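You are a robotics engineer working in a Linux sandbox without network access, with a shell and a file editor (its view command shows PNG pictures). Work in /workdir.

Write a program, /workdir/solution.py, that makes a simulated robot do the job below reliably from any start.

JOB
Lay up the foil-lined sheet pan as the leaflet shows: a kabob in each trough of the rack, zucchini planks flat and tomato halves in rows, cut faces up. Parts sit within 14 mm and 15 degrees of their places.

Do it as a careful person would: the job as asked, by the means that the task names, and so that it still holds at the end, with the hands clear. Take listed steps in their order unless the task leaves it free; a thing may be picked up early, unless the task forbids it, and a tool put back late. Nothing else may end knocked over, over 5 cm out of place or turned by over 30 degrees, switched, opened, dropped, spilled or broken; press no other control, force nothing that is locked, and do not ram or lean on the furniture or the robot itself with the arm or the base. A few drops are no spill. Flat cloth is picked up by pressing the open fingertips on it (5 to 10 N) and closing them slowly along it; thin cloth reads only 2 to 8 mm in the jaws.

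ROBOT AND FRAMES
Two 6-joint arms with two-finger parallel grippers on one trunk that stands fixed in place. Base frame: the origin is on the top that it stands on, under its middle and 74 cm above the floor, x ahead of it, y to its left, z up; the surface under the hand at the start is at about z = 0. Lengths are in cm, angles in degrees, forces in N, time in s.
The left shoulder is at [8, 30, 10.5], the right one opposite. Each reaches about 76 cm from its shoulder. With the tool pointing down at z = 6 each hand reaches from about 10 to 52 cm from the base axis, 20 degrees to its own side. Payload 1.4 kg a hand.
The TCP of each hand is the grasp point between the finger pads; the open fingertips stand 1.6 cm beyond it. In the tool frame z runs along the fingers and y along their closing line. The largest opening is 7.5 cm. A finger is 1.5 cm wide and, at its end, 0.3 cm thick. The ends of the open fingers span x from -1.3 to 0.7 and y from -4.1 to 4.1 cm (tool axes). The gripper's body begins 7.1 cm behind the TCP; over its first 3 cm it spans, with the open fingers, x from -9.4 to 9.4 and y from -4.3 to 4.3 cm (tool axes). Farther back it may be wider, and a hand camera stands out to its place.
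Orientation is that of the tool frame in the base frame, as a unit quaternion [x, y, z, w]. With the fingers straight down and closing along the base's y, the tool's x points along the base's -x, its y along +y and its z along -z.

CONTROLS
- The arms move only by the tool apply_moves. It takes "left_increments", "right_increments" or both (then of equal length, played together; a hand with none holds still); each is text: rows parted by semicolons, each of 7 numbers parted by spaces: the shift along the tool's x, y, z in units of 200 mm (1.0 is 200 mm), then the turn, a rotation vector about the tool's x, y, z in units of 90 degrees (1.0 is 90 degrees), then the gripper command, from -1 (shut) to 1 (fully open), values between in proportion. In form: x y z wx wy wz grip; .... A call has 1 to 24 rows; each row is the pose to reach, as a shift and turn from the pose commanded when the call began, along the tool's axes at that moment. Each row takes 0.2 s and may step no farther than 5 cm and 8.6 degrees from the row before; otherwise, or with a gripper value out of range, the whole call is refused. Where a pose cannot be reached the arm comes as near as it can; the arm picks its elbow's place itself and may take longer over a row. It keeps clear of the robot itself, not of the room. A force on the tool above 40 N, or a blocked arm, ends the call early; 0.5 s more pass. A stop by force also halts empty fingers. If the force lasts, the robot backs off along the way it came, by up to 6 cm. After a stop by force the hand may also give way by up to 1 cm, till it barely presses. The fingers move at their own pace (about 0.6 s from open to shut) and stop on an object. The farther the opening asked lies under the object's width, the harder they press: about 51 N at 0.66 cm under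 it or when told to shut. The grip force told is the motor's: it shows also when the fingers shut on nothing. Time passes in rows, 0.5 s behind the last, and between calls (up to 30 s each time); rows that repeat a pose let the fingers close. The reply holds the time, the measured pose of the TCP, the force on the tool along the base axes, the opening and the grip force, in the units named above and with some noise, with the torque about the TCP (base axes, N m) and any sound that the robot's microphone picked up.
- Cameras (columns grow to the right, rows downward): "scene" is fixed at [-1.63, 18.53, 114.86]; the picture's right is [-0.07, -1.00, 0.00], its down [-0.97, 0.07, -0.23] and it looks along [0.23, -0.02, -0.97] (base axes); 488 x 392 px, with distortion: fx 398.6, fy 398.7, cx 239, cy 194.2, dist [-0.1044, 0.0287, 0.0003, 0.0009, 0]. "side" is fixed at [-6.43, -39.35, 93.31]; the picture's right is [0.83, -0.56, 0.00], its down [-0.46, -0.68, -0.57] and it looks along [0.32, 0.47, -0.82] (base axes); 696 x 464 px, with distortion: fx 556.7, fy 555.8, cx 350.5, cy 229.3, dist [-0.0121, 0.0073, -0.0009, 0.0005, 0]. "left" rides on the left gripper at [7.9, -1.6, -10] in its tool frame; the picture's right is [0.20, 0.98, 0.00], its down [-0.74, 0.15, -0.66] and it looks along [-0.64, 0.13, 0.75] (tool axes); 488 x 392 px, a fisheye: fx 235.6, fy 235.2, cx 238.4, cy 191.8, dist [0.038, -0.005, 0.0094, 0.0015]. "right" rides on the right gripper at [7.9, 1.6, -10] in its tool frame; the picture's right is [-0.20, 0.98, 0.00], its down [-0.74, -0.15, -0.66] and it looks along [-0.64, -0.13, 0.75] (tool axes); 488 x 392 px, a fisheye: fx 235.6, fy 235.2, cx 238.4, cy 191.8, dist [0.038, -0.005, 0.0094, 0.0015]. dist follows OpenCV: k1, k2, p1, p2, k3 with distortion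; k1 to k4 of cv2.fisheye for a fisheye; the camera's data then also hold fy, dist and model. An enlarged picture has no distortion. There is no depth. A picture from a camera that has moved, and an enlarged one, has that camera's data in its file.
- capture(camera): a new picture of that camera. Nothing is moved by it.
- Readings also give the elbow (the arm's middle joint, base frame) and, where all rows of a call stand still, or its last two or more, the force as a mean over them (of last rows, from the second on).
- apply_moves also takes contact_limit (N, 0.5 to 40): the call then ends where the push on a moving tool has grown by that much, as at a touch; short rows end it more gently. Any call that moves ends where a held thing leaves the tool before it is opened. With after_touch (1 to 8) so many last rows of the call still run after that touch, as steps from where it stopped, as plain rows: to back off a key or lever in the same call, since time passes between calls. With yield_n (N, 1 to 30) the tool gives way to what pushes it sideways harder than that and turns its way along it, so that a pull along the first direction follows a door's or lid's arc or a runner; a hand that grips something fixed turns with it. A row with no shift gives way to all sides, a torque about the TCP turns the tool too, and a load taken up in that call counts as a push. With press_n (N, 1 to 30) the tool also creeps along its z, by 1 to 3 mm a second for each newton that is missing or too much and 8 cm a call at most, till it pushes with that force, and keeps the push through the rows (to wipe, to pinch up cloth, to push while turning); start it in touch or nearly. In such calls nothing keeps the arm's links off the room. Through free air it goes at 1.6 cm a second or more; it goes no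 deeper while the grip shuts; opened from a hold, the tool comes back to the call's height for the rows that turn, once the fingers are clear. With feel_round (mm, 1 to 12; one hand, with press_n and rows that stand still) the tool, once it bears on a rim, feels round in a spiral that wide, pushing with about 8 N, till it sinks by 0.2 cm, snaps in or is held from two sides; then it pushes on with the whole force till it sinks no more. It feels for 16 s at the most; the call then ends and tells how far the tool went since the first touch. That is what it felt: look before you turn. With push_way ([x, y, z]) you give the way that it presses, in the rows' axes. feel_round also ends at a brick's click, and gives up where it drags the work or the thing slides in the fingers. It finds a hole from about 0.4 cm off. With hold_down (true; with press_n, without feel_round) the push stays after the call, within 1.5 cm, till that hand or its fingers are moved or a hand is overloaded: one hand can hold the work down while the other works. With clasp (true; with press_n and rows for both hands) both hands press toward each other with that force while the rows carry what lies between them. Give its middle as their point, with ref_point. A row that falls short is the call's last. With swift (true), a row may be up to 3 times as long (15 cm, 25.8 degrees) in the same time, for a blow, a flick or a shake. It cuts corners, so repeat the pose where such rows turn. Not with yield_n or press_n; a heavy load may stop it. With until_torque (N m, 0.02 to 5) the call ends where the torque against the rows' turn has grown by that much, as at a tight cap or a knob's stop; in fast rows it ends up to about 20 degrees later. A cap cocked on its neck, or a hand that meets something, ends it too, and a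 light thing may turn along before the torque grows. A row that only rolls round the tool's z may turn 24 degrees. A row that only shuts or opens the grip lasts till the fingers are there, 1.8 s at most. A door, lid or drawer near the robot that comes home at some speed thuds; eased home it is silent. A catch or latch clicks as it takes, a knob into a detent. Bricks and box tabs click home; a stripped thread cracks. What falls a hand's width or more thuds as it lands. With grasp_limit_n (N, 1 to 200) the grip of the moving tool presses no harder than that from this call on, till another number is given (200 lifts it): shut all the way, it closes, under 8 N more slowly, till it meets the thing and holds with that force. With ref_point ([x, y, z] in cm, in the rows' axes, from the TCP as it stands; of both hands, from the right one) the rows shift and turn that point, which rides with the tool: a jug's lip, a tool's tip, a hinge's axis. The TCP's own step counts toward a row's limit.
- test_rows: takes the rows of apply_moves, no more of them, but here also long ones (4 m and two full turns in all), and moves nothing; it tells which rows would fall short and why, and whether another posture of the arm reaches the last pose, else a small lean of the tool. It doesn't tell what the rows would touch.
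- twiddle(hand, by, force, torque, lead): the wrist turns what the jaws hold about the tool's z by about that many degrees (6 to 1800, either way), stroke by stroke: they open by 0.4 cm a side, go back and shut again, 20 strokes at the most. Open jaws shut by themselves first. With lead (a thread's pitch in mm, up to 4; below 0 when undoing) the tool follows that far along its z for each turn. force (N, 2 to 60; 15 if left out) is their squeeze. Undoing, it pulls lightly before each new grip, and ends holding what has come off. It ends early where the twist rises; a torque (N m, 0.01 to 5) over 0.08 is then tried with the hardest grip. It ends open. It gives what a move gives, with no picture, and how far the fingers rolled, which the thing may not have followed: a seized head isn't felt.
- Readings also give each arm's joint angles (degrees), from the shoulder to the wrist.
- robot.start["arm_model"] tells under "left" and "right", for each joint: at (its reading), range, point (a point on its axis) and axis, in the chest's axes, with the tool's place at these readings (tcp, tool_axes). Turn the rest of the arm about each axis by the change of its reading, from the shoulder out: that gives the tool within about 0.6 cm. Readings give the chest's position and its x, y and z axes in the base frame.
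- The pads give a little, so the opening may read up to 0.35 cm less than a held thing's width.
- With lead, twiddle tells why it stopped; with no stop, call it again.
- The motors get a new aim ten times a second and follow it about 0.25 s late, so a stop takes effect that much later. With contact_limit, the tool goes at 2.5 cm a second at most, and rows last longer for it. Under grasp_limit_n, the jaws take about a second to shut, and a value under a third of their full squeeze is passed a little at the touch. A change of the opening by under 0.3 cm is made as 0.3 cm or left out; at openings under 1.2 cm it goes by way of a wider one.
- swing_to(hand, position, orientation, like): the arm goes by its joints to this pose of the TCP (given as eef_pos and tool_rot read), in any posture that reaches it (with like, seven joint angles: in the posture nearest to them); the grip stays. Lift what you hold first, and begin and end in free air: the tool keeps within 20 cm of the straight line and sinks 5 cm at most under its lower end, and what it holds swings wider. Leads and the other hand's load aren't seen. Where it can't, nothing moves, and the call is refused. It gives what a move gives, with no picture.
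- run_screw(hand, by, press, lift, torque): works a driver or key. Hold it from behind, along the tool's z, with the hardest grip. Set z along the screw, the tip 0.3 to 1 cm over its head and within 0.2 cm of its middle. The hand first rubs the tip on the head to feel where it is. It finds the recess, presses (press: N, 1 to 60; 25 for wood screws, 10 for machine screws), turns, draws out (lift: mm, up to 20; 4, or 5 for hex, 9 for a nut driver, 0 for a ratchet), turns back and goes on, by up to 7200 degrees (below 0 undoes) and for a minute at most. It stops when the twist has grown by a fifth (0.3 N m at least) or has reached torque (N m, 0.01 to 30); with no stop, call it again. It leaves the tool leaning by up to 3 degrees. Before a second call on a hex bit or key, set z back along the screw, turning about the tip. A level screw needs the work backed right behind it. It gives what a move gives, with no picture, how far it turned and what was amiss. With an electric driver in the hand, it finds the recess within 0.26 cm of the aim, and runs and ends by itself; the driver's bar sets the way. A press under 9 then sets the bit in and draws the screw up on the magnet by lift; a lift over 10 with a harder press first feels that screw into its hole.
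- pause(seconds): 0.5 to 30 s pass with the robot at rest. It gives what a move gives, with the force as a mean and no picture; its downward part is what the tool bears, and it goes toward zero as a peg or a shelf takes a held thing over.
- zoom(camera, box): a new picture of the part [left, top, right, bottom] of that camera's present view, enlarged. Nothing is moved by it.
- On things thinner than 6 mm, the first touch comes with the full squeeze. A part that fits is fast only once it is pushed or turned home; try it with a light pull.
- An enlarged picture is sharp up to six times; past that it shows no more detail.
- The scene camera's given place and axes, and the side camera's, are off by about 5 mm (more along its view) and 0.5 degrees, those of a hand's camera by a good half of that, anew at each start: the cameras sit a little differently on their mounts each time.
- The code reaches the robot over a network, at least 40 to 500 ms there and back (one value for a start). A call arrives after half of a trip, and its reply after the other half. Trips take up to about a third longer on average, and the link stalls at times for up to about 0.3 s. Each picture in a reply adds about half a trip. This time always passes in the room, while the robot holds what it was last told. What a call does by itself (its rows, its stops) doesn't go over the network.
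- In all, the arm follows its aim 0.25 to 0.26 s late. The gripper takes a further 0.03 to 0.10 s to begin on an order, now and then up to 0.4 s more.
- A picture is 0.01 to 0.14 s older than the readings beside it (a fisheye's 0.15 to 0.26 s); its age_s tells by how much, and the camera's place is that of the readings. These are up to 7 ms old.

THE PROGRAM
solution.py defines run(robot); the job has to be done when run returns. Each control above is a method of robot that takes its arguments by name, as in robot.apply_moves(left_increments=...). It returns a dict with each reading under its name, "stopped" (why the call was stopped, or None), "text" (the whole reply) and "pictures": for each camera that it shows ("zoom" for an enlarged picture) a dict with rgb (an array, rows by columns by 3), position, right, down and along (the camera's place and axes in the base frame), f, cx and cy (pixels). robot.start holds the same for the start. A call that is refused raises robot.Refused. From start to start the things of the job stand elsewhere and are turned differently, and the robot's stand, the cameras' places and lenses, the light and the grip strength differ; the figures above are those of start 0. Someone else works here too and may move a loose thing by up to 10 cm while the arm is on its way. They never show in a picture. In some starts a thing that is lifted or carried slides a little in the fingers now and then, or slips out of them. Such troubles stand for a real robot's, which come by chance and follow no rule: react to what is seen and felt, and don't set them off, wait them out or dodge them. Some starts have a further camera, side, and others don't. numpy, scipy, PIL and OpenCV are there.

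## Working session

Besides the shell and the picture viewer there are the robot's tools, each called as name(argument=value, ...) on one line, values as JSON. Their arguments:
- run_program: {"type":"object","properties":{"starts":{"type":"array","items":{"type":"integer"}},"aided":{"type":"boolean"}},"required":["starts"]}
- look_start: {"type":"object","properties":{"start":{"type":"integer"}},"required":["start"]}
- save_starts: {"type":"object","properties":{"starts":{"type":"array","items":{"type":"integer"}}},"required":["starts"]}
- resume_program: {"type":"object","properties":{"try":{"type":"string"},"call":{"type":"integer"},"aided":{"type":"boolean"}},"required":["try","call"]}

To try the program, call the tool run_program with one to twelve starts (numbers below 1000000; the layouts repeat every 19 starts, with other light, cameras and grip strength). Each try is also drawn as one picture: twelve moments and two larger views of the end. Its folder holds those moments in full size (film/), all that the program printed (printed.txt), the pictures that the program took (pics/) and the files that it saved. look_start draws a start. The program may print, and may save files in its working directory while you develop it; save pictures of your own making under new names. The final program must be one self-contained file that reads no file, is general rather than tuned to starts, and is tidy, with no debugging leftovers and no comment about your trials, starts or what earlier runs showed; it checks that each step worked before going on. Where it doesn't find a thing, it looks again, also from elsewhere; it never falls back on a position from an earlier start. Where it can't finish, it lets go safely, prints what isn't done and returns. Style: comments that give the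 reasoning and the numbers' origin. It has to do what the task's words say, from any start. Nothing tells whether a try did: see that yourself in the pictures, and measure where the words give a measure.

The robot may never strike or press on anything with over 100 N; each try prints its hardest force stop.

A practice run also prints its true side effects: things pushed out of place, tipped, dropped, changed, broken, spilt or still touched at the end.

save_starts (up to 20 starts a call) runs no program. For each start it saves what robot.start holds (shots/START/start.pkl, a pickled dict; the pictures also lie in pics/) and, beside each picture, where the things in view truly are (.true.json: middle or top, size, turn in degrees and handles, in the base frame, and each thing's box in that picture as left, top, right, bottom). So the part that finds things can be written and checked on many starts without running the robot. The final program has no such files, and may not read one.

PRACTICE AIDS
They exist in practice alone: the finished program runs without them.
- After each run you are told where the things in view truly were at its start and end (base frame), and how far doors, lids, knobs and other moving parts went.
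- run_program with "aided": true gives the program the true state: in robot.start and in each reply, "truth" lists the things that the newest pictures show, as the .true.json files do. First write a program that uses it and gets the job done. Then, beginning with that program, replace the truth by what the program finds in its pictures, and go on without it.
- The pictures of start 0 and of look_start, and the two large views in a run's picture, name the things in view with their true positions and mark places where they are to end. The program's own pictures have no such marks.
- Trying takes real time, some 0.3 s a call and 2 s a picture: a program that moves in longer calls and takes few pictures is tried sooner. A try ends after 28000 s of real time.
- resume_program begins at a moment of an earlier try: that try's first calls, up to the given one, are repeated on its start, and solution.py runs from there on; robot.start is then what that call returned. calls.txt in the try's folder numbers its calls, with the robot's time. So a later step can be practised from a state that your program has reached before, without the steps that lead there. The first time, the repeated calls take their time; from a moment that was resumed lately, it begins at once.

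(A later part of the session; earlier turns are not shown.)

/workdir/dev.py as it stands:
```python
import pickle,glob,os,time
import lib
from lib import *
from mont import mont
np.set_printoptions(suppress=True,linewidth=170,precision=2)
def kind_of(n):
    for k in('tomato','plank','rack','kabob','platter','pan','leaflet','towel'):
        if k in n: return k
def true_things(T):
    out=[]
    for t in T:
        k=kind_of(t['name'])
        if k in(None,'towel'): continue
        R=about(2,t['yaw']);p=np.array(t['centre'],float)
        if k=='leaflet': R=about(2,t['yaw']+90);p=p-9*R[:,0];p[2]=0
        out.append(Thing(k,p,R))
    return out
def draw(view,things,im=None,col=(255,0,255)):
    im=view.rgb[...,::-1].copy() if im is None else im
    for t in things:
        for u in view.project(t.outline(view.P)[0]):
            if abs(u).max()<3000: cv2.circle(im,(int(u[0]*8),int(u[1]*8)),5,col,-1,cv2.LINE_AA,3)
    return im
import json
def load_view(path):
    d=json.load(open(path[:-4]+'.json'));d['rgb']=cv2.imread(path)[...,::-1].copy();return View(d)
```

View /workdir/m.png

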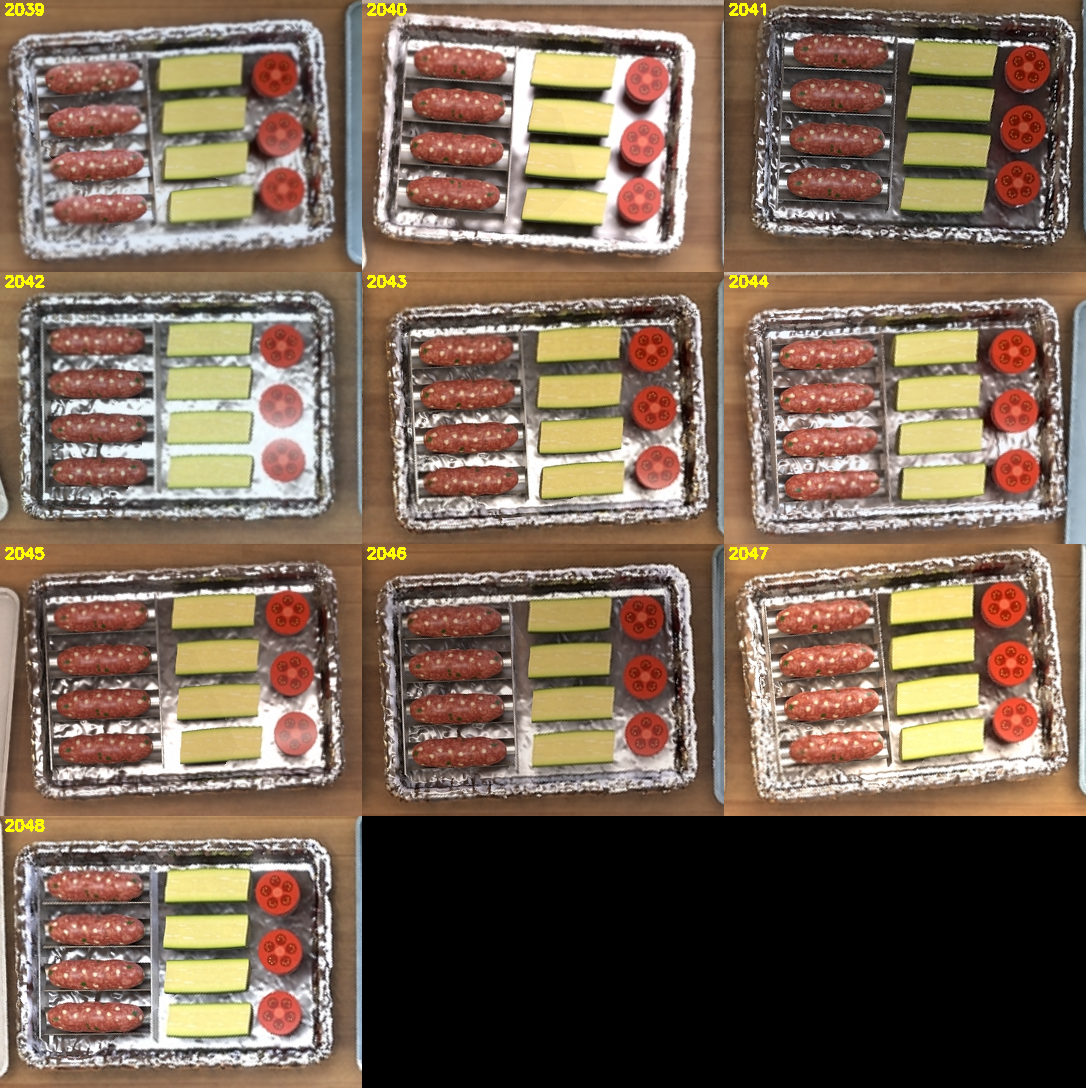

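run_program(starts=[2049,2050,2051,2052,2053,2054,2055,2056,2057])

```text
start 2049: the program ran to its end; ended at 819 s after 488 calls; force stops 0; side effects: none; picture: runs/095_start2049/film.png
truly, at the start (base frame, cm): foil-lined sheet pan middle [38.4, 6.4, 1.2], turned -3.0 degrees; kabob rack middle [30.3, 37.9, 1.7], turned 2.0 degrees; shaped beef kabob middle [34.0, 58.0, 1.5], turned 136.0 degrees; zucchini plank middle [13.0, -7.2, 0.9], turned -83.0 degrees; shaped beef kabob middle [44.8, 43.7, 1.9], turned 137.0 degrees; zucchini plank middle [32.7, -18.8, 1.3], turned 21.0 degrees; shaped beef kabob middle [58.7, 38.8, 1.5], turned -89.0 degrees; zucchini plank middle [42.7, -19.2, 1.3], turned -88.0 degrees; shaped beef kabob middle [44.3, 30.4, 1.9], turned 0.0 degrees; zucchini plank middle [49.3, -18.4, 1.3], turned -95.0 degrees; tomato half middle [29.7, -29.7, 1.6], turned 172.0 degrees; tomato half middle [39.4, -29.5, 1.6], turned -40.0 degrees; tomato half middle [67.7, -19.5, 1.2], turned 57.0 degrees; vegetable platter middle [39.4, -23.5, 0.6], turned -90.0 degrees; meat platter middle [37.1, 38.2, 0.6], turned -88.0 degrees; checked tea towel middle [35.6, -54.0, 1.8], its own corners [[32.6, -46.0, 0.1], [26.8, -51.8, 1.8], [42.5, -64.5, 0.1], [49.5, -49.7, 0.1]], 33% lying open
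truly, at the end (base frame, cm): foil-lined sheet pan middle [38.4, 6.4, 1.2], turned -3.0 degrees; kabob rack middle [38.8, 14.8, 1.7], turned 88.0 degrees; shaped beef kabob middle [36.4, 14.8, 2.8], turned -92.0 degrees; zucchini plank middle [36.0, 2.6, 1.3], turned -92.0 degrees; shaped beef kabob middle [41.1, 14.7, 2.9], turned -92.0 degrees; zucchini plank middle [40.8, 2.5, 1.3], turned 88.0 degrees; shaped beef kabob middle [31.7, 15.1, 2.9], turned 88.0 degrees; zucchini plank middle [45.9, 2.3, 1.3], turned -92.0 degrees; shaped beef kabob middle [45.9, 14.3, 2.9], turned 88.0 degrees; zucchini plank middle [30.8, 3.0, 1.3], turned 88.0 degrees; tomato half middle [38.1, -5.6, 1.6], turned -104.0 degrees; tomato half middle [44.6, -5.7, 1.6], turned 104.0 degrees; tomato half middle [31.8, -5.0, 1.6], turned 81.0 degrees
The pan is laid up as the leaflet shows.

start 2050: the program ran to its end; ended at 1152 s after 557 calls; force stops 0; side effects: none; picture: runs/095_start2050/film.png
truly, at the start (base frame, cm): foil-lined sheet pan middle [27.8, -2.9, 1.2], turned -4.0 degrees; kabob rack middle [20.1, 28.8, 1.7], turned 0.0 degrees; shaped beef kabob middle [34.4, 36.9, 1.9], turned 2.0 degrees; zucchini plank middle [22.8, -47.6, 0.9], turned -169.0 degrees; shaped beef kabob middle [33.8, 31.5, 1.9], turned -2.0 degrees; zucchini plank middle [26.1, -28.4, 1.3], turned -93.0 degrees; shaped beef kabob middle [25.8, 46.0, 1.5], turned -155.0 degrees; zucchini plank middle [32.7, -29.2, 1.3], turned -88.0 degrees; shaped beef kabob middle [33.9, 20.7, 1.9], turned -2.0 degrees; zucchini plank middle [39.3, -28.4, 1.3], turned -95.0 degrees; tomato half middle [-2.1, -16.3, 1.2], turned -170.0 degrees; tomato half middle [52.8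, -31.3, 1.2], turned -137.0 degrees; tomato half middle [40.4, -47.2, 1.2], turned -157.0 degrees; vegetable platter middle [29.4, -33.5, 0.6], turned -90.0 degrees; meat platter middle [26.9, 28.8, 0.6], turned -90.0 degrees; leaflet middle [54.7, 1.7, 13.3], turned -86.0 degrees
truly, at the end (base frame, cm): foil-lined sheet pan middle [27.8, -2.9, 1.2], turned -4.0 degrees; kabob rack middle [28.8, 5.9, 1.7], turned -95.0 degrees; shaped beef kabob middle [26.4, 6.1, 2.8], turned -95.0 degrees; zucchini plank middle [20.2, -6.3, 1.3], turned 86.0 degrees; shaped beef kabob middle [36.0, 5.4, 2.9], turned -95.0 degrees; zucchini plank middle [30.0, -7.2, 1.3], turned -94.0 degrees; shaped beef kabob middle [21.7, 6.3, 2.9], turned 85.0 degrees; zucchini plank middle [35.0, -7.7, 1.3], turned -95.0 degrees; shaped beef kabob middle [31.3, 5.8, 2.9], turned -94.0 degrees; zucchini plank middle [25.2, -6.6, 1.3], turned -93.0 degrees; tomato half middle [27.0, -15.1, 1.6], turned 130.0 degrees; tomato half middle [20.4, -14.5, 1.6], turned -100.0 degrees; tomato half middle [33.3, -15.8, 1.6], turned -145.0 degrees
The kabob needs another try: the held thing left the tool.
The kabob needs another try: the held thing left the tool.
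The pan is laid up as the leaflet shows.

start 2051: the program ran to its end; ended at 808 s after 462 calls; force stops 0; side effects: none; picture: runs/095_start2051/film.png
truly, at the start (base frame, cm): foil-lined sheet pan middle [32.4, 18.0, 1.2], turned 0.0 degrees; kabob rack middle [26.5, 48.2, 1.7], turned 2.0 degrees; shaped beef kabob middle [31.1, 64.4, 1.5], turned -9.0 degrees; zucchini plank middle [21.9, -9.2, 1.3], turned -82.0 degrees; shaped beef kabob middle [40.1, 51.3, 1.9], turned 0.0 degrees; zucchini plank middle [28.4, -7.9, 1.3], turned -89.0 degrees; shaped beef kabob middle [40.9, 46.0, 1.9], turned 4.0 degrees; zucchini plank middle [35.1, -8.1, 1.3], turned -84.0 degrees; shaped beef kabob middle [40.7, 70.9, 1.5], turned 104.0 degrees; zucchini plank middle [41.6, -6.8, 1.3], turned -91.0 degrees; tomato half middle [24.1, -19.3, 1.6], turned -86.0 degrees; tomato half middle [32.9, -20.6, 1.6], turned -14.0 degrees; tomato half middle [29.3, -27.8, 1.2], turned -93.0 degrees; checked tea towel middle [30.6, -44.0, 1.8], its own corners [[27.6, -36.0, 0.1], [21.8, -41.8, 1.8], [37.5, -54.5, 0.1], [44.5, -39.7, 0.1]], 33% lying open; vegetable platter middle [32.1, -12.7, 0.6], turned -86.0 degrees; meat platter middle [33.3, 48.4, 0.6], turned -88.0 degrees
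truly, at the end (base frame, cm): foil-lined sheet pan middle [32.4, 18.0, 1.2], turned 0.0 degrees; kabob rack middle [32.8, 27.1, 1.7], turned 90.0 degrees; shaped beef kabob middle [30.4, 27.0, 2.8], turned 90.0 degrees; zucchini plank middle [30.0, 14.4, 1.3], turned -90.0 degrees; shaped beef kabob middle [35.2, 27.0, 2.8], turned 90.0 degrees; zucchini plank middle [35.2, 14.2, 1.3], turned -91.0 degrees; shaped beef kabob middle [40.0, 27.1, 2.8], turned 90.0 degrees; zucchini plank middle [40.0, 14.3, 1.3], turned -91.0 degrees; shaped beef kabob middle [25.5, 27.3, 2.9], turned 90.0 degrees; zucchini plank middle [25.4, 14.3, 1.3], turned -89.0 degrees; tomato half middle [32.7, 6.3, 1.6], turned 58.0 degrees; tomato half middle [39.0, 6.0, 1.6], turned 56.0 degrees; tomato half middle [26.2, 6.3, 1.6], turned -152.0 degrees
The pan is laid up as the leaflet shows.

start 2052: the program ran to its end; ended at 766 s after 470 calls; force stops 0; side effects: none; picture: runs/095_start2052/film.png
truly, at the start (base frame, cm): foil-lined sheet pan middle [25.8, 19.0, 1.2], turned 1.0 degrees; kabob rack middle [16.2, 51.0, 1.8], turned -18.0 degrees; shaped beef kabob middle [35.1, 54.4, 1.9], turned -154.0 degrees; zucchini plank middle [17.4, -9.9, 1.3], turned -81.0 degrees; shaped beef kabob middle [51.0, 64.3, 1.5], turned -27.0 degrees; zucchini plank middle [23.9, -8.5, 1.3], turned -88.0 degrees; shaped beef kabob middle [48.6, 43.6, 1.8], turned 17.0 degrees; zucchini plank middle [30.6, -8.7, 1.3], turned -83.0 degrees; shaped beef kabob middle [33.2, 45.3, 1.9], turned 152.0 degrees; zucchini plank middle [37.1, -7.3, 1.3], turned -90.0 degrees; tomato half middle [18.7, -19.8, 1.6], turned 52.0 degrees; tomato half middle [53.8, -11.7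, 1.2], turned -72.0 degrees; tomato half middle [34.1, -20.8, 1.6], turned -160.0 degrees; leaflet middle [56.2, 17.5, 13.3], turned -90.0 degrees; checked tea towel middle [25.6, -44.0, 1.8], its own corners [[22.6, -36.0, 0.1], [16.8, -41.8, 1.8], [32.5, -54.5, 0.1], [39.5, -39.7, 0.1]], 33% lying open; vegetable platter middle [27.7, -13.3, 0.6], turned -85.0 degrees
truly, at the end (base frame, cm): foil-lined sheet pan middle [25.8, 19.0, 1.2], turned 1.0 degrees; kabob rack middle [25.8, 27.6, 1.7], turned -89.0 degrees; shaped beef kabob middle [28.2, 27.6, 2.8], turned -89.0 degrees; zucchini plank middle [23.5, 15.3, 1.3], turned -89.0 degrees; shaped beef kabob middle [18.7, 27.5, 2.9], turned 91.0 degrees; zucchini plank middle [28.4, 15.2, 1.3], turned -89.0 degrees; shaped beef kabob middle [23.4, 27.5, 2.9], turned 91.0 degrees; zucchini plank middle [33.5, 15.2, 1.3], turned -90.0 degrees; shaped beef kabob middle [33.0, 27.7, 2.9], turned -89.0 degrees; zucchini plank middle [18.8, 15.5, 1.3], turned -88.0 degrees; tomato half middle [26.0, 7.5, 1.6], turned -152.0 degrees; tomato half middle [19.9, 7.4, 1.6], turned -60.0 degrees; tomato half middle [32.4, 7.5, 1.6], turned 69.0 degrees; checked tea towel middle [25.6, -44.0, 1.8], its own corners [[22.6, -36.0, 0.1], [16.8, -41.8, 1.8], [32.5, -54.5, 0.1], [39.5, -39.7, 0.1]], 33% lying open
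The kabob needs another try: the force on the tool changed by as much as was asked.
The pan is laid up as the leaflet shows.

start 2053: the program ran to its end; ended at 829 s after 445 calls; force stops 0; side effects: none; picture: runs/095_start2053/film.png
truly, at the start (base frame, cm): foil-lined sheet pan middle [33.9, 7.5, 1.2], turned -3.0 degrees; kabob rack middle [26.8, 38.0, 1.7], turned 3.0 degrees; shaped beef kabob middle [39.3, 42.5, 1.9], turned -177.0 degrees; zucchini plank middle [24.5, -19.2, 1.3], turned -86.0 degrees; shaped beef kabob middle [32.7, 53.8, 1.6], turned -177.0 degrees; zucchini plank middle [31.1, -18.4, 1.3], turned -93.0 degrees; shaped beef kabob middle [59.2, 43.8, 1.5], turned -25.0 degrees; zucchini plank middle [37.7, -19.2, 1.3], turned -88.0 degrees; shaped beef kabob middle [40.9, 30.7, 1.9], turned 1.0 degrees; zucchini plank middle [44.3, -18.4, 1.3], turned -95.0 degrees; tomato half middle [25.9, -29.5, 1.6], turned -90.0 degrees; tomato half middle [34.0, -31.1, 1.6], turned -57.0 degrees; tomato half middle [58.1, -23.7, 1.2], turned -121.0 degrees; vegetable platter middle [34.4, -23.5, 0.6], turned -90.0 degrees; meat platter middle [33.6, 38.4, 0.6], turned -87.0 degrees; checked tea towel middle [30.6, -54.0, 1.8], its own corners [[27.6, -46.0, 0.1], [21.8, -51.8, 1.8], [37.5, -64.5, 0.1], [44.5, -49.7, 0.1]], 33% lying open
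truly, at the end (base frame, cm): foil-lined sheet pan middle [33.9, 7.5, 1.2], turned -3.0 degrees; kabob rack middle [34.4, 15.9, 1.7], turned 87.0 degrees; shaped beef kabob middle [36.8, 15.7, 2.8], turned -93.0 degrees; zucchini plank middle [31.5, 4.0, 1.3], turned -92.0 degrees; shaped beef kabob middle [32.0, 16.1, 2.8], turned 87.0 degrees; zucchini plank middle [36.3, 3.6, 1.3], turned -92.0 degrees; shaped beef kabob middle [27.2, 16.4, 2.9], turned -93.0 degrees; zucchini plank middle [41.5, 3.2, 1.3], turned -93.0 degrees; shaped beef kabob middle [41.5, 15.4, 2.9], turned 87.0 degrees; zucchini plank middle [26.5, 4.1, 1.3], turned -92.0 degrees; tomato half middle [33.4, -4.3, 1.6], turned -54.0 degrees; tomato half middle [39.9, -4.8, 1.6], turned -9.0 degrees; tomato half middle [27.1, -3.9, 1.6], turned -96.0 degrees
The pan is laid up as the leaflet shows.

start 2054: the program ran to its end; ended at 766 s after 444 calls; force stops 0; side effects: none; picture: runs/095_start2054/film.png
truly, at the start (base frame, cm): foil-lined sheet pan middle [35.3, 8.7, 1.2], turned -6.0 degrees; kabob rack middle [24.4, 39.6, 1.8], turned -22.0 degrees; shaped beef kabob middle [40.6, 59.0, 1.5], turned 118.0 degrees; zucchini plank middle [19.4, -15.9, 0.9], turned 38.0 degrees; shaped beef kabob middle [68.8, 40.6, 1.5], turned -89.0 degrees; zucchini plank middle [31.5, -14.0, 1.3], turned 2.0 degrees; shaped beef kabob middle [47.3, 42.7, 1.9], turned 124.0 degrees; zucchini plank middle [41.7, -17.7, 1.3], turned -89.0 degrees; shaped beef kabob middle [60.0, 34.3, 1.5], turned -22.0 degrees; zucchini plank middle [48.3, -17.0, 1.3], turned -96.0 degrees; tomato half middle [29.7, -27.9, 1.6], turned -91.0 degrees; tomato half middle [66.3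, -26.8, 1.2], turned -56.0 degrees; tomato half middle [51.9, -39.1, 1.2], turned -70.0 degrees; vegetable platter middle [38.3, -21.9, 0.6], turned -91.0 degrees; meat platter middle [39.4, 39.5, 0.6], turned -90.0 degrees; checked tea towel middle [35.6, -54.0, 1.8], its own corners [[32.6, -46.0, 0.1], [26.8, -51.8, 1.8], [42.5, -64.5, 0.1], [49.5, -49.7, 0.1]], 33% lying open
truly, at the end (base frame, cm): foil-lined sheet pan middle [35.3, 8.7, 1.2], turned -6.0 degrees; kabob rack middle [36.2, 17.1, 1.7], turned 84.0 degrees; shaped beef kabob middle [38.5, 16.9, 2.9], turned -96.0 degrees; zucchini plank middle [37.5, 4.6, 1.3], turned 85.0 degrees; shaped beef kabob middle [29.0, 17.5, 2.9], turned 84.0 degrees; zucchini plank middle [27.6, 5.6, 1.3], turned 85.0 degrees; shaped beef kabob middle [43.4, 16.5, 2.8], turned 84.0 degrees; zucchini plank middle [42.6, 3.9, 1.3], turned -95.0 degrees; shaped beef kabob middle [33.8, 17.4, 2.9], turned -96.0 degrees; zucchini plank middle [32.7, 5.1, 1.3], turned -96.0 degrees; tomato half middle [40.6, -3.9, 1.6], turned -150.0 degrees; tomato half middle [28.0, -2.5, 1.6], turned -21.0 degrees; tomato half middle [33.9, -3.3, 1.6], turned -107.0 degrees
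The pan is laid up as the leaflet shows.

start 2055: the program ran to its end; ended at 734 s after 464 calls; force stops 0; side effects: none; picture: runs/095_start2055/film.png
truly, at the start (base frame, cm): foil-lined sheet pan middle [39.1, -3.2, 1.2], turned -1.0 degrees; kabob rack middle [29.7, 29.7, 1.7], turned -3.0 degrees; shaped beef kabob middle [41.2, 48.5, 1.5], turned 115.0 degrees; zucchini plank middle [11.2, -7.9, 0.9], turned -73.0 degrees; shaped beef kabob middle [43.5, 31.7, 1.9], turned -5.0 degrees; zucchini plank middle [33.9, -27.7, 1.3], turned -147.0 degrees; shaped beef kabob middle [43.8, 26.3, 1.9], turned -1.0 degrees; zucchini plank middle [42.7, -29.2, 1.3], turned -88.0 degrees; shaped beef kabob middle [42.9, 20.9, 1.9], turned -5.0 degrees; zucchini plank middle [49.3, -28.4, 1.3], turned -95.0 degrees; tomato half middle [30.9, -39.5, 1.6], turned -90.0 degrees; tomato half middle [30.3, -47.0, 1.3], turned -118.0 degrees; tomato half middle [59.1, -30.4, 1.2], turned -170.0 degrees; vegetable platter middle [39.4, -33.5, 0.6], turned -90.0 degrees; meat platter middle [36.5, 29.4, 0.6], turned -93.0 degrees; leaflet middle [66.4, -4.8, 13.3], turned -91.0 degrees
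truly, at the end (base frame, cm): foil-lined sheet pan middle [39.1, -3.2, 1.2], turned -1.0 degrees; kabob rack middle [39.3, 5.1, 1.7], turned -91.0 degrees; shaped beef kabob middle [32.1, 5.3, 2.9], turned -91.0 degrees; zucchini plank middle [31.8, -6.8, 1.3], turned -91.0 degrees; shaped beef kabob middle [36.9, 5.2, 2.9], turned -91.0 degrees; zucchini plank middle [41.6, -7.2, 1.3], turned -91.0 degrees; shaped beef kabob middle [46.5, 5.0, 2.9], turned -91.0 degrees; zucchini plank middle [46.5, -7.3, 1.3], turned -91.0 degrees; shaped beef kabob middle [41.8, 5.1, 2.9], turned -91.0 degrees; zucchini plank middle [36.5, -7.1, 1.3], turned 89.0 degrees; tomato half middle [45.5, -15.4, 1.6], turned 6.0 degrees; tomato half middle [38.9, -15.3, 1.6], turned -7.0 degrees; tomato half middle [32.5, -15.0, 1.6], turned -146.0 degrees
The pan is laid up as the leaflet shows.

start 2056: the program ran to its end; ended at 837 s after 441 calls; force stops 0; side effects: none; picture: runs/095_start2056/film.png
truly, at the start (base frame, cm): foil-lined sheet pan middle [37.1, 3.2, 1.2], turned 3.0 degrees; kabob rack middle [32.6, 34.5, 1.7], turned 0.0 degrees; shaped beef kabob middle [46.9, 42.6, 1.9], turned 2.0 degrees; zucchini plank middle [18.5, -8.9, 0.9], turned 103.0 degrees; shaped beef kabob middle [47.1, 33.6, 1.9], turned -171.0 degrees; zucchini plank middle [36.1, -23.4, 1.3], turned -93.0 degrees; shaped beef kabob middle [54.3, 54.2, 1.5], turned 12.0 degrees; zucchini plank middle [42.7, -24.2, 1.3], turned -88.0 degrees; shaped beef kabob middle [46.3, 26.4, 1.9], turned -2.0 degrees; zucchini plank middle [49.3, -23.4, 1.3], turned -95.0 degrees; tomato half middle [30.9, -34.5, 1.6], turned -90.0 degrees; tomato half middle [43.1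, -47.1, 1.2], turned -43.0 degrees; tomato half middle [28.4, -20.2, 1.6], turned 117.0 degrees; vegetable platter middle [39.4, -28.5, 0.6], turned -90.0 degrees; meat platter middle [39.4, 34.5, 0.6], turned -90.0 degrees; checked tea towel middle [35.6, -59.0, 1.8], its own corners [[32.6, -51.0, 0.1], [26.8, -56.8, 1.8], [42.5, -69.5, 0.1], [49.5, -54.7, 0.1]], 33% lying open
truly, at the end (base frame, cm): foil-lined sheet pan middle [37.1, 3.2, 1.2], turned 3.0 degrees; kabob rack middle [36.7, 11.7, 1.7], turned -87.0 degrees; shaped beef kabob middle [34.2, 11.6, 2.9], turned -87.0 degrees; zucchini plank middle [39.8, -0.6, 1.3], turned 94.0 degrees; shaped beef kabob middle [39.1, 11.7, 2.8], turned 93.0 degrees; zucchini plank middle [34.9, -0.6, 1.3], turned -87.0 degrees; shaped beef kabob middle [29.4, 11.3, 2.9], turned -87.0 degrees; zucchini plank middle [44.7, -0.2, 1.3], turned -86.0 degrees; shaped beef kabob middle [43.8, 12.1, 2.9], turned -87.0 degrees; zucchini plank middle [29.9, -0.8, 1.3], turned 93.0 degrees; tomato half middle [44.1, -8.1, 1.6], turned 42.0 degrees; tomato half middle [31.1, -9.0, 1.6], turned -20.0 degrees; tomato half middle [37.5, -8.7, 1.6], turned 142.0 degrees
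The pan is laid up as the leaflet shows.

start 2057: the program ran to its end; ended at 965 s after 477 calls; force stops 0; side effects: none; picture: runs/095_start2057/film.png
truly, at the start (base frame, cm): foil-lined sheet pan middle [38.6, -2.9, 1.2], turned 1.0 degrees; kabob rack middle [26.0, 34.9, 1.8], turned 144.0 degrees; shaped beef kabob middle [43.5, 47.0, 1.5], turned 124.0 degrees; zucchini plank middle [13.3, -4.8, 0.9], turned -83.0 degrees; shaped beef kabob middle [61.8, 32.9, 1.5], turned 70.0 degrees; zucchini plank middle [16.2, -28.3, 0.9], turned -115.0 degrees; shaped beef kabob middle [46.9, 26.8, 1.9], turned 2.0 degrees; zucchini plank middle [42.7, -29.2, 1.3], turned -88.0 degrees; shaped beef kabob middle [46.3, 21.4, 1.9], turned -2.0 degrees; zucchini plank middle [49.3, -28.4, 1.3], turned -95.0 degrees; tomato half middle [32.8, -39.5, 1.6], turned -94.0 degrees; tomato half middle [42.0, -52.8, 1.2], turned -136.0 degrees; tomato half middle [65.5, -31.0, 1.2], turned -125.0 degrees; meat platter middle [39.4, 29.5, 0.6], turned -90.0 degrees; vegetable platter middle [39.4, -33.5, 0.6], turned -90.0 degrees; checked tea towel middle [35.6, -64.0, 1.8], its own corners [[32.6, -56.0, 0.1], [26.8, -61.8, 1.8], [42.5, -74.5, 0.1], [49.5, -59.7, 0.1]], 33% lying open
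truly, at the end (base frame, cm): foil-lined sheet pan middle [38.6, -2.9, 1.2], turned 1.0 degrees; kabob rack middle [38.5, 5.6, 1.7], turned 91.0 degrees; shaped beef kabob middle [36.0, 5.7, 2.9], turned -89.0 degrees; zucchini plank middle [36.3, -6.9, 1.3], turned -88.0 degrees; shaped beef kabob middle [31.3, 5.7, 2.8], turned 91.0 degrees; zucchini plank middle [31.2, -7.0, 1.3], turned -88.0 degrees; shaped beef kabob middle [45.7, 6.0, 2.8], turned -89.0 degrees; zucchini plank middle [46.2, -6.7, 1.3], turned -89.0 degrees; shaped beef kabob middle [40.9, 5.8, 2.9], turned -89.0 degrees; zucchini plank middle [41.2, -6.7, 1.3], turned 91.0 degrees; tomato half middle [45.3, -14.9, 1.6], turned -70.0 degrees; tomato half middle [38.9, -15.0, 1.6], turned -112.0 degrees; tomato half middle [32.3, -15.3, 1.6], turned -88.0 degrees
The pan is laid up as the leaflet shows.
```

save_starts(starts=[2058,2059,2060,2061,2062,2063,2064,2065,2066,2067,2068,2069,2070,2071,2072,2073,2074,2075,2076,2077])

```text
shots/2058: start.pkl, pics/000_scene.true.json, pics/000_right.true.json, pics/000_left.true.json, pics/000_side.true.json
shots/2059: start.pkl, pics/000_scene.true.json, pics/000_right.true.json, pics/000_left.true.json, pics/000_side.true.json
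shots/2060: start.pkl, pics/000_scene.true.json, pics/000_right.true.json, pics/000_left.true.json, pics/000_side.true.json
shots/2061: start.pkl, pics/000_scene.true.json, pics/000_right.true.json, pics/000_left.true.json, pics/000_side.true.json
shots/2062: start.pkl, pics/000_scene.true.json, pics/000_right.true.json, pics/000_left.true.json, pics/000_side.true.json
shots/2063: start.pkl, pics/000_scene.true.json, pics/000_right.true.json, pics/000_left.true.json, pics/000_side.true.json
shots/2064: start.pkl, pics/000_scene.true.json, pics/000_right.true.json, pics/000_left.true.json, pics/000_side.true.json
shots/2065: start.pkl, pics/000_scene.true.json, pics/000_right.true.json, pics/000_left.true.json, pics/000_side.true.json
shots/2066: start.pkl, pics/000_scene.true.json, pics/000_right.true.json, pics/000_left.true.json, pics/000_side.true.json
shots/2067: start.pkl, pics/000_scene.true.json, pics/000_right.true.json, pics/000_left.true.json, pics/000_side.true.json
shots/2068: start.pkl, pics/000_scene.true.json, pics/000_right.true.json, pics/000_left.true.json, pics/000_side.true.json
shots/2069: start.pkl, pics/000_scene.true.json, pics/000_right.true.json, pics/000_left.true.json, pics/000_side.true.json
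shots/2070: start.pkl, pics/000_scene.true.json, pics/000_right.true.json, pics/000_left.true.json, pics/000_side.true.json
shots/2071: start.pkl, pics/000_scene.true.json, pics/000_right.true.json, pics/000_left.true.json, pics/000_side.true.json
shots/2072: start.pkl, pics/000_scene.true.json, pics/000_right.true.json, pics/000_left.true.json, pics/000_side.true.json
shots/2073: start.pkl, pics/000_scene.true.json, pics/000_right.true.json, pics/000_left.true.json, pics/000_side.true.json
shots/2074: start.pkl, pics/000_scene.true.json, pics/000_right.true.json, pics/000_left.true.json, pics/000_side.true.json
shots/2075: start.pkl, pics/000_scene.true.json, pics/000_right.true.json, pics/000_left.true.json, pics/000_side.true.json
shots/2076: start.pkl, pics/000_scene.true.json, pics/000_right.true.json, pics/000_left.true.json, pics/000_side.true.json
shots/2077: start.pkl, pics/000_scene.true.json, pics/000_right.true.json, pics/000_left.true.json, pics/000_side.true.json
```

save_starts(starts=[2078,2079,2080,2081,2082,2083,2084,2085,2086,2087,2088,2089,2090,2091,2092,2093,2094,2095,2096,2097])

```text
shots/2078: start.pkl, pics/000_scene.true.json, pics/000_right.true.json, pics/000_left.true.json, pics/000_side.true.json
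shots/2079: start.pkl, pics/000_scene.true.json, pics/000_right.true.json, pics/000_left.true.json, pics/000_side.true.json
shots/2080: start.pkl, pics/000_scene.true.json, pics/000_right.true.json, pics/000_left.true.json, pics/000_side.true.json
shots/2081: start.pkl, pics/000_scene.true.json, pics/000_right.true.json, pics/000_left.true.json, pics/000_side.true.json
shots/2082: start.pkl, pics/000_scene.true.json, pics/000_right.true.json, pics/000_left.true.json, pics/000_side.true.json
shots/2083: start.pkl, pics/000_scene.true.json, pics/000_right.true.json, pics/000_left.true.json, pics/000_side.true.json
shots/2084: start.pkl, pics/000_scene.true.json, pics/000_right.true.json, pics/000_left.true.json, pics/000_side.true.json
shots/2085: start.pkl, pics/000_scene.true.json, pics/000_right.true.json, pics/000_left.true.json, pics/000_side.true.json
shots/2086: start.pkl, pics/000_scene.true.json, pics/000_right.true.json, pics/000_left.true.json, pics/000_side.true.json
shots/2087: start.pkl, pics/000_scene.true.json, pics/000_right.true.json, pics/000_left.true.json, pics/000_side.true.json
shots/2088: start.pkl, pics/000_scene.true.json, pics/000_right.true.json, pics/000_left.true.json, pics/000_side.true.json
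shots/2089: start.pkl, pics/000_scene.true.json, pics/000_right.true.json, pics/000_left.true.json, pics/000_side.true.json
shots/2090: start.pkl, pics/000_scene.true.json, pics/000_right.true.json, pics/000_left.true.json, pics/000_side.true.json
shots/2091: start.pkl, pics/000_scene.true.json, pics/000_right.true.json, pics/000_left.true.json, pics/000_side.true.json
shots/2092: start.pkl, pics/000_scene.true.json, pics/000_right.true.json, pics/000_left.true.json, pics/000_side.true.json
shots/2093: start.pkl, pics/000_scene.true.json, pics/000_right.true.json, pics/000_left.true.json, pics/000_side.true.json
shots/2094: start.pkl, pics/000_scene.true.json, pics/000_right.true.json, pics/000_left.true.json, pics/000_side.true.json
shots/2095: start.pkl, pics/000_scene.true.json, pics/000_right.true.json, pics/000_left.true.json, pics/000_side.true.json
shots/2096: start.pkl, pics/000_scene.true.json, pics/000_right.true.json, pics/000_left.true.json, pics/000_side.true.json
shots/2097: start.pkl, pics/000_scene.true.json, pics/000_right.true.json, pics/000_left.true.json, pics/000_side.true.json
```

```bash
cd /workdir && cmp solution.py final_v4.py && echo same && cat ends.py && head -5 t094.txt && ls && ls runs 2>/dev/null | tail -5
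```

```text
same
"""top view of the pan from each run's last survey pictures: python3 ends.py NNN"""
from dev import *
import sys
ims=[]
for line in open(f't{sys.argv[1]}.txt'):
    name,pan=line.split('|')[:2];c=np.array(list(map(float,pan.split()))[:2])
    fs=sorted(glob.glob(f'runs/{sys.argv[1]}_start{name}/pics/*_zoom.png'),key=lambda f:int(os.path.basename(f).split('_')[0]))[-7:]
    V=[load_view(f) for f in fs];ch=Chart(.11,c-(15,20),c+(15,20))
    for v in V:
        for i,k in enumerate('bgr'): v.maps[k]=v.rgb[...,2-i].astype(np.float32)
    m=ch.mosaic(V,'bgr',2)[0];im=np.dstack([m[k] for k in 'bgr']).astype(np.uint8)[::-1,::-1][:272,:362].copy()
    cv2.putText(im,name,(4,14),0,.5,(0,255,255),2);ims.append(im)
while len(ims)%3: ims.append(0*ims[0])
cv2.imwrite('m.png',np.vstack([np.hstack(ims[i:i+3]) for i in range(0,len(ims),3)]))
2039|38.1 -2.0 3|37.7 6.5 -86|30.5 6.1 94,35.3 6.4 -86,40.1 6.6 94,44.9 6.8 94|31.2 -6.4 -86,45.9 -5.3 -86,36.0 -5.8 94,41.0 -5.7 -87|38.7 -13.9,45.3 -13.4,32.7 -14.1
2040|39.7 19.5 -4|40.3 28.2 86|38.0 28.2 -94,42.8 27.9 86,47.4 27.7 86,33.1 28.6 -94|36.9 15.7 87,47.0 15.1 87,32.0 16.1 -94,41.9 15.4 -94|38.9 7.6,45.9 7.0,32.5 7.9
2041|36.9 17.2 -3|37.6 25.5 87|30.5 25.8 87,40.0 25.4 87,44.8 25.0 87,35.3 25.5 87|44.2 12.7 87,29.4 13.8 88,39.5 13.0 -93,34.4 13.4 -93|36.5 5.2,30.5 5.8,43.0 4.7
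2042|37.4 3.0 0|37.4 11.3 -90|30.2 11.3 -90,35.0 11.4 90,44.5 11.4 -90,39.9 11.5 90|35.1 -0.6 -90,40.0 -0.5 -90,44.8 -0.6 -89,30.3 -0.6 -90|43.8 -8.6,31.4 -8.7,37.3 -8.5
2043|33.2 -2.6 3|32.9 6.0 -87|25.8 5.8 -87,35.3 6.2 -87,40.1 6.4 -87,30.5 5.9 -87|30.9 -6.4 93,26.1 -6.6 -86,35.8 -6.2 92,41.0 -6.1 -87|40.3 -13.9,33.9 -14.3,27.4 -14.7
a1.py
a2.py
a3.py
a4.py
a5.py
a6.py
a7.py
b1.py
b2.py
b3.py
blind.py
build.py
c1.py
c10.py
c11.py
c2.py
c3.py
c4.py
c5.py
c6.py
c7.py
c8.py
c9.py
cam.py
cams.py
d1.py
d1.txt
d2.py
d2.txt
d3.py
d3.txt
dev.py
ds.py
e1.py
e10.py
e11.py
e12.py
e13.py
e14.py
e15.py
e16.py
e17.py
e18.py
e19.py
e2.py
e3.py
e4.py
e5.py
e6.py
e7.py
e8.py
e9.py
ends.py
ends080.png
ev.py
eyes.pkl
fin.py
final_v1.py
final_v2.py
final_v3.py
final_v4.py
first.pkl
g1.py
g10.py
g11.py
g12.py
g13.py
g14.py
g2.py
g3.py
g4.py
g5.py
g6.py
g7.py
g8.py
g9.py
glare.pkl
handviews.pkl
k1.py
k2.py
k3.py
k4.py
k5.py
kin.py
l1.py
l2.py
l3.py
l4.py
leaf.pkl
lib.py
lib_green.py
lib_old.py
lib_oldred.py
log.txt
m.png
m1.py
m2.png
m2.py
m3.py
m4.py
m5.py
m6.py
mont.py
nohome.pkl
o1.py
o1.txt
o2.py
o2.txt
o3.py
o4.py
o5.py
o6.py
o7.py
o8.py
o9.py
old2.py
p1.py
p2.py
p3.py
p4.py
p5.py
p6.py
pandata.pkl
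pics
poses.pkl
probe.py
q1.py
q2.py
q3.py
r1.py
r2.py
r3.py
r4.py
r5.py
r6.py
r7.py
reachX.pkl
rect_leaf.py
rp.py
runs
s1.py
s2.py
s3.py
s4.py
s5.py
s6.py
s7.py
shim.py
shots
solution.py
src
src_058
src_064
src_077
src_v2
src_v3
st.sh
start0
sub.py
t079.txt
t080.txt
t088.txt
t094.txt
t1.py
t2.py
t3.py
t4.py
tl.py
truth.py
u1.py
u2.py
u3.py
u4.py
u5.py
u6.py
u7.py
u8.py
u9.py
v
vis.py
x1.py
095_start2053
095_start2054
095_start2055
095_start2056
095_start2057
```

```bash
cd /workdir && python3 - <<'E'
import json,math,os
for n in range(2029,2098):
    p=f'shots/{n}/pics/000_scene.json'
    if not os.path.exists(p): continue
    d=json.load(open(p))
    q=d['position']
    print(n,[round(v) for v in q], round(math.hypot(q[0]-35,q[1]-10)/q[2],2), os.path.exists(f'shots/{n}/pics/000_side.json'))
E
```

```text
2029 [-43, 110, 135] 0.94 True
2030 [-24, 28, 145] 0.43 True
2031 [-26, -10, 144] 0.45 True
2032 [-27, 4, 144] 0.43 True
2033 [5, 29, 116] 0.3 True
2034 [7, 25, 109] 0.29 True
2035 [7, 12, 120] 0.24 True
2036 [-6, 15, 113] 0.36 True
2037 [3, 25, 118] 0.3 True
2038 [-9, 0, 63] 0.71 True
2058 [7, 29, 115] 0.29 True
2059 [6, 30, 120] 0.29 True
2060 [-9, 3, 115] 0.39 True
2061 [18, -27, 148] 0.27 True
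2062 [1, 22, 111] 0.32 True
2063 [19, 22, 114] 0.17 True
2064 [28, 28, 112] 0.17 True
2065 [5, 34, 113] 0.34 True
2066 [15, 30, 127] 0.23 True
2067 [16, -49, 145] 0.43 True
2068 [7, 39, 116] 0.34 True
2069 [-27, -8, 144] 0.45 True
2070 [16, 24, 120] 0.2 True
2071 [-18, 10, 146] 0.36 True
2072 [1, 29, 106] 0.36 True
2073 [19, -1, 121] 0.16 True
2074 [0, 14, 115] 0.31 True
2075 [2, 21, 119] 0.29 True
2076 [-1, -8, 117] 0.34 True
2077 [10, 34, 114] 0.31 True
2078 [-6, 38, 116] 0.43 True
2079 [4, 13, 120] 0.26 True
2080 [15, -22, 148] 0.26 True
2081 [6, 21, 113] 0.28 True
2082 [13, 42, 145] 0.27 True
2083 [19, 1, 111] 0.16 True
2084 [9, 12, 114] 0.23 True
2085 [-22, 34, 154] 0.4 True
2086 [-13, -53, 97] 0.82 True
2087 [8, 17, 119] 0.24 True
2088 [23, -19, 118] 0.26 True
2089 [-15, 26, 113] 0.46 True
2090 [-13, 5, 147] 0.33 True
2091 [-6, 34, 140] 0.34 True
2092 [8, 7, 120] 0.23 True
2093 [-62, 93, 141] 0.91 True
2094 [-10, 41, 148] 0.37 True
2095 [18, 1, 121] 0.16 True
2096 [7, 35, 113] 0.33 True
2097 [-7, 38, 115] 0.44 True
```

```bash
cd /workdir && cat > t095.txt <<'E'
2049|38.4 6.4 -3
2050|27.8 -2.9 -4
2051|32.4 18.0 0
2052|25.8 19.0 1
2053|33.9 7.5 -3
2054|35.3 8.7 -6
2055|39.1 -3.2 -1
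2056|37.1 3.2 3
2057|38.6 -2.9 1
E
python3 ends.py 095
```

```text
(no output)
```

View /workdir/m.png

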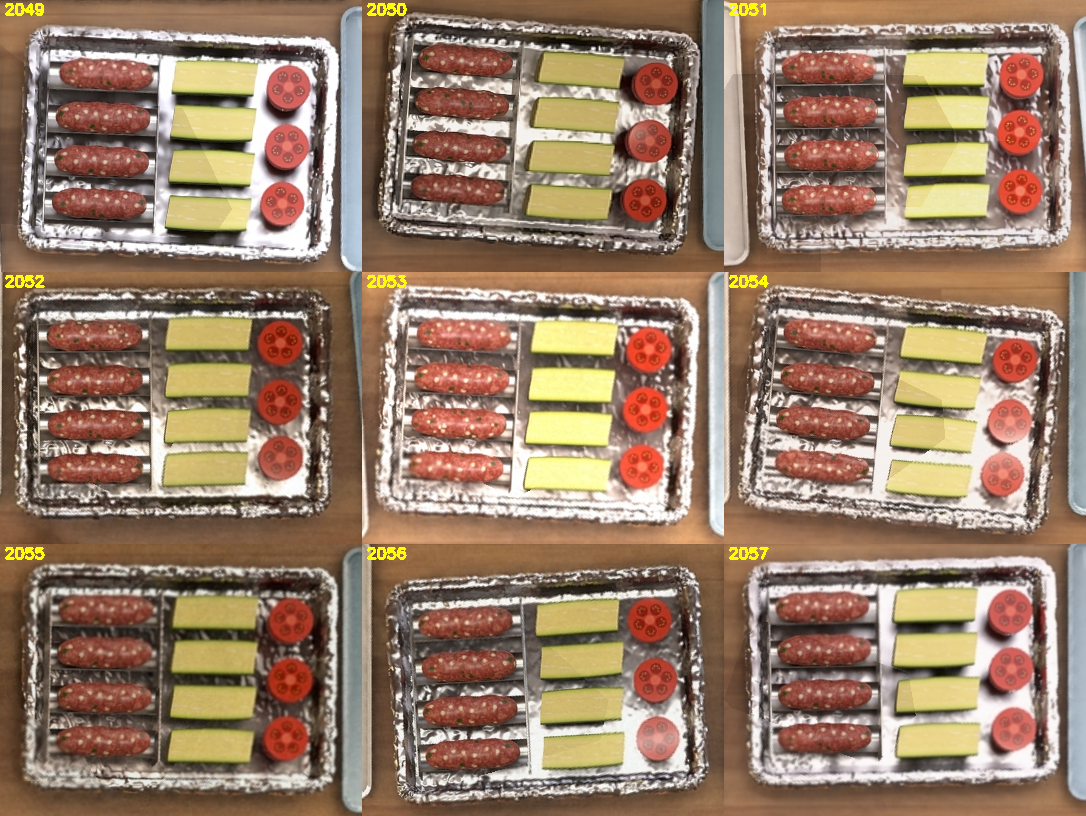

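run_program(starts=[2086,2093])

```text
start 2086: the program ran to its end; ended at 793 s after 446 calls; force stops 0; side effects: none; picture: runs/098_start2086/film.png
truly, at the start (base frame, cm): foil-lined sheet pan middle [37.8, -1.9, 1.2], turned 1.0 degrees; kabob rack middle [32.2, 28.5, 1.7], turned 1.0 degrees; shaped beef kabob middle [46.3, 37.0, 1.9], turned 3.0 degrees; zucchini plank middle [8.6, -12.2, 0.9], turned 35.0 degrees; shaped beef kabob middle [45.8, 31.6, 1.9], turned -1.0 degrees; zucchini plank middle [31.2, -25.2, 1.3], turned -3.0 degrees; shaped beef kabob middle [46.5, 22.6, 1.9], turned -86.0 degrees; zucchini plank middle [61.6, -32.1, 0.9], turned -104.0 degrees; shaped beef kabob middle [59.2, 34.3, 1.5], turned -79.0 degrees; zucchini plank middle [49.3, -28.4, 1.3], turned -95.0 degrees; tomato half middle [30.9, -39.5, 1.6], turned -90.0 degrees; tomato half middle [40.0, -37.7, 1.6], turned 113.0 degrees; tomato half middle [50.9, -42.0, 1.6], turned -63.0 degrees; meat platter middle [39.0, 28.7, 0.6], turned -89.0 degrees; vegetable platter middle [39.4, -33.5, 0.6], turned -90.0 degrees; checked tea towel middle [35.6, -64.0, 1.8], its own corners [[32.6, -56.0, 0.1], [26.8, -61.8, 1.8], [42.5, -74.5, 0.1], [49.5, -59.7, 0.1]], 33% lying open
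truly, at the end (base frame, cm): foil-lined sheet pan middle [37.8, -1.9, 1.2], turned 1.0 degrees; kabob rack middle [37.8, 6.5, 1.7], turned -90.0 degrees; shaped beef kabob middle [35.4, 6.3, 2.9], turned -91.0 degrees; zucchini plank middle [40.3, -5.3, 1.3], turned 91.0 degrees; shaped beef kabob middle [40.2, 6.4, 2.9], turned -90.0 degrees; zucchini plank middle [35.3, -5.4, 1.3], turned 91.0 degrees; shaped beef kabob middle [44.9, 6.5, 2.9], turned 90.0 degrees; zucchini plank middle [30.7, -5.3, 1.3], turned -88.0 degrees; shaped beef kabob middle [30.7, 6.3, 2.9], turned 90.0 degrees; zucchini plank middle [45.4, -5.4, 1.3], turned -88.0 degrees; tomato half middle [37.9, -13.5, 1.6], turned -42.0 degrees; tomato half middle [44.4, -13.5, 1.6], turned -163.0 degrees; tomato half middle [31.4, -13.4, 1.6], turned -123.0 degrees
The pan is laid up as the leaflet shows.

start 2093: the program ran to its end; ended at 895 s after 484 calls; force stops 0; side effects: none; picture: runs/098_start2093/film.png
truly, at the start (base frame, cm): foil-lined sheet pan middle [39.1, -3.2, 1.2], turned -1.0 degrees; kabob rack middle [29.7, 29.7, 1.7], turned -3.0 degrees; shaped beef kabob middle [41.2, 48.5, 1.5], turned 115.0 degrees; zucchini plank middle [11.2, -7.9, 0.9], turned -73.0 degrees; shaped beef kabob middle [43.5, 31.7, 1.9], turned -5.0 degrees; zucchini plank middle [33.9, -27.7, 1.3], turned -147.0 degrees; shaped beef kabob middle [43.8, 26.3, 1.9], turned -1.0 degrees; zucchini plank middle [42.7, -29.2, 1.3], turned -88.0 degrees; shaped beef kabob middle [42.9, 20.9, 1.9], turned -5.0 degrees; zucchini plank middle [49.3, -28.4, 1.3], turned -95.0 degrees; tomato half middle [30.9, -39.5, 1.6], turned -90.0 degrees; tomato half middle [30.3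, -47.0, 1.3], turned -118.0 degrees; tomato half middle [59.1, -30.4, 1.2], turned -170.0 degrees; vegetable platter middle [39.4, -33.5, 0.6], turned -90.0 degrees; meat platter middle [36.5, 29.4, 0.6], turned -93.0 degrees; leaflet middle [66.4, -4.8, 13.3], turned -91.0 degrees
truly, at the end (base frame, cm): foil-lined sheet pan middle [39.1, -3.2, 1.2], turned -1.0 degrees; kabob rack middle [39.4, 4.8, 1.7], turned -90.0 degrees; shaped beef kabob middle [32.2, 4.8, 2.9], turned -90.0 degrees; zucchini plank middle [32.0, -6.8, 1.3], turned -90.0 degrees; shaped beef kabob middle [37.0, 4.8, 2.9], turned -90.0 degrees; zucchini plank middle [41.7, -7.0, 1.3], turned -90.0 degrees; shaped beef kabob middle [46.5, 4.6, 2.9], turned -90.0 degrees; zucchini plank middle [46.6, -7.1, 1.3], turned -91.0 degrees; shaped beef kabob middle [41.8, 4.8, 2.8], turned -90.0 degrees; zucchini plank middle [36.7, -7.0, 1.3], turned 89.0 degrees; tomato half middle [45.7, -15.4, 1.6], turned 6.0 degrees; tomato half middle [39.1, -15.3, 1.6], turned -7.0 degrees; tomato half middle [32.5, -15.0, 1.6], turned -147.0 degrees
The pan is laid up as the leaflet shows.
```

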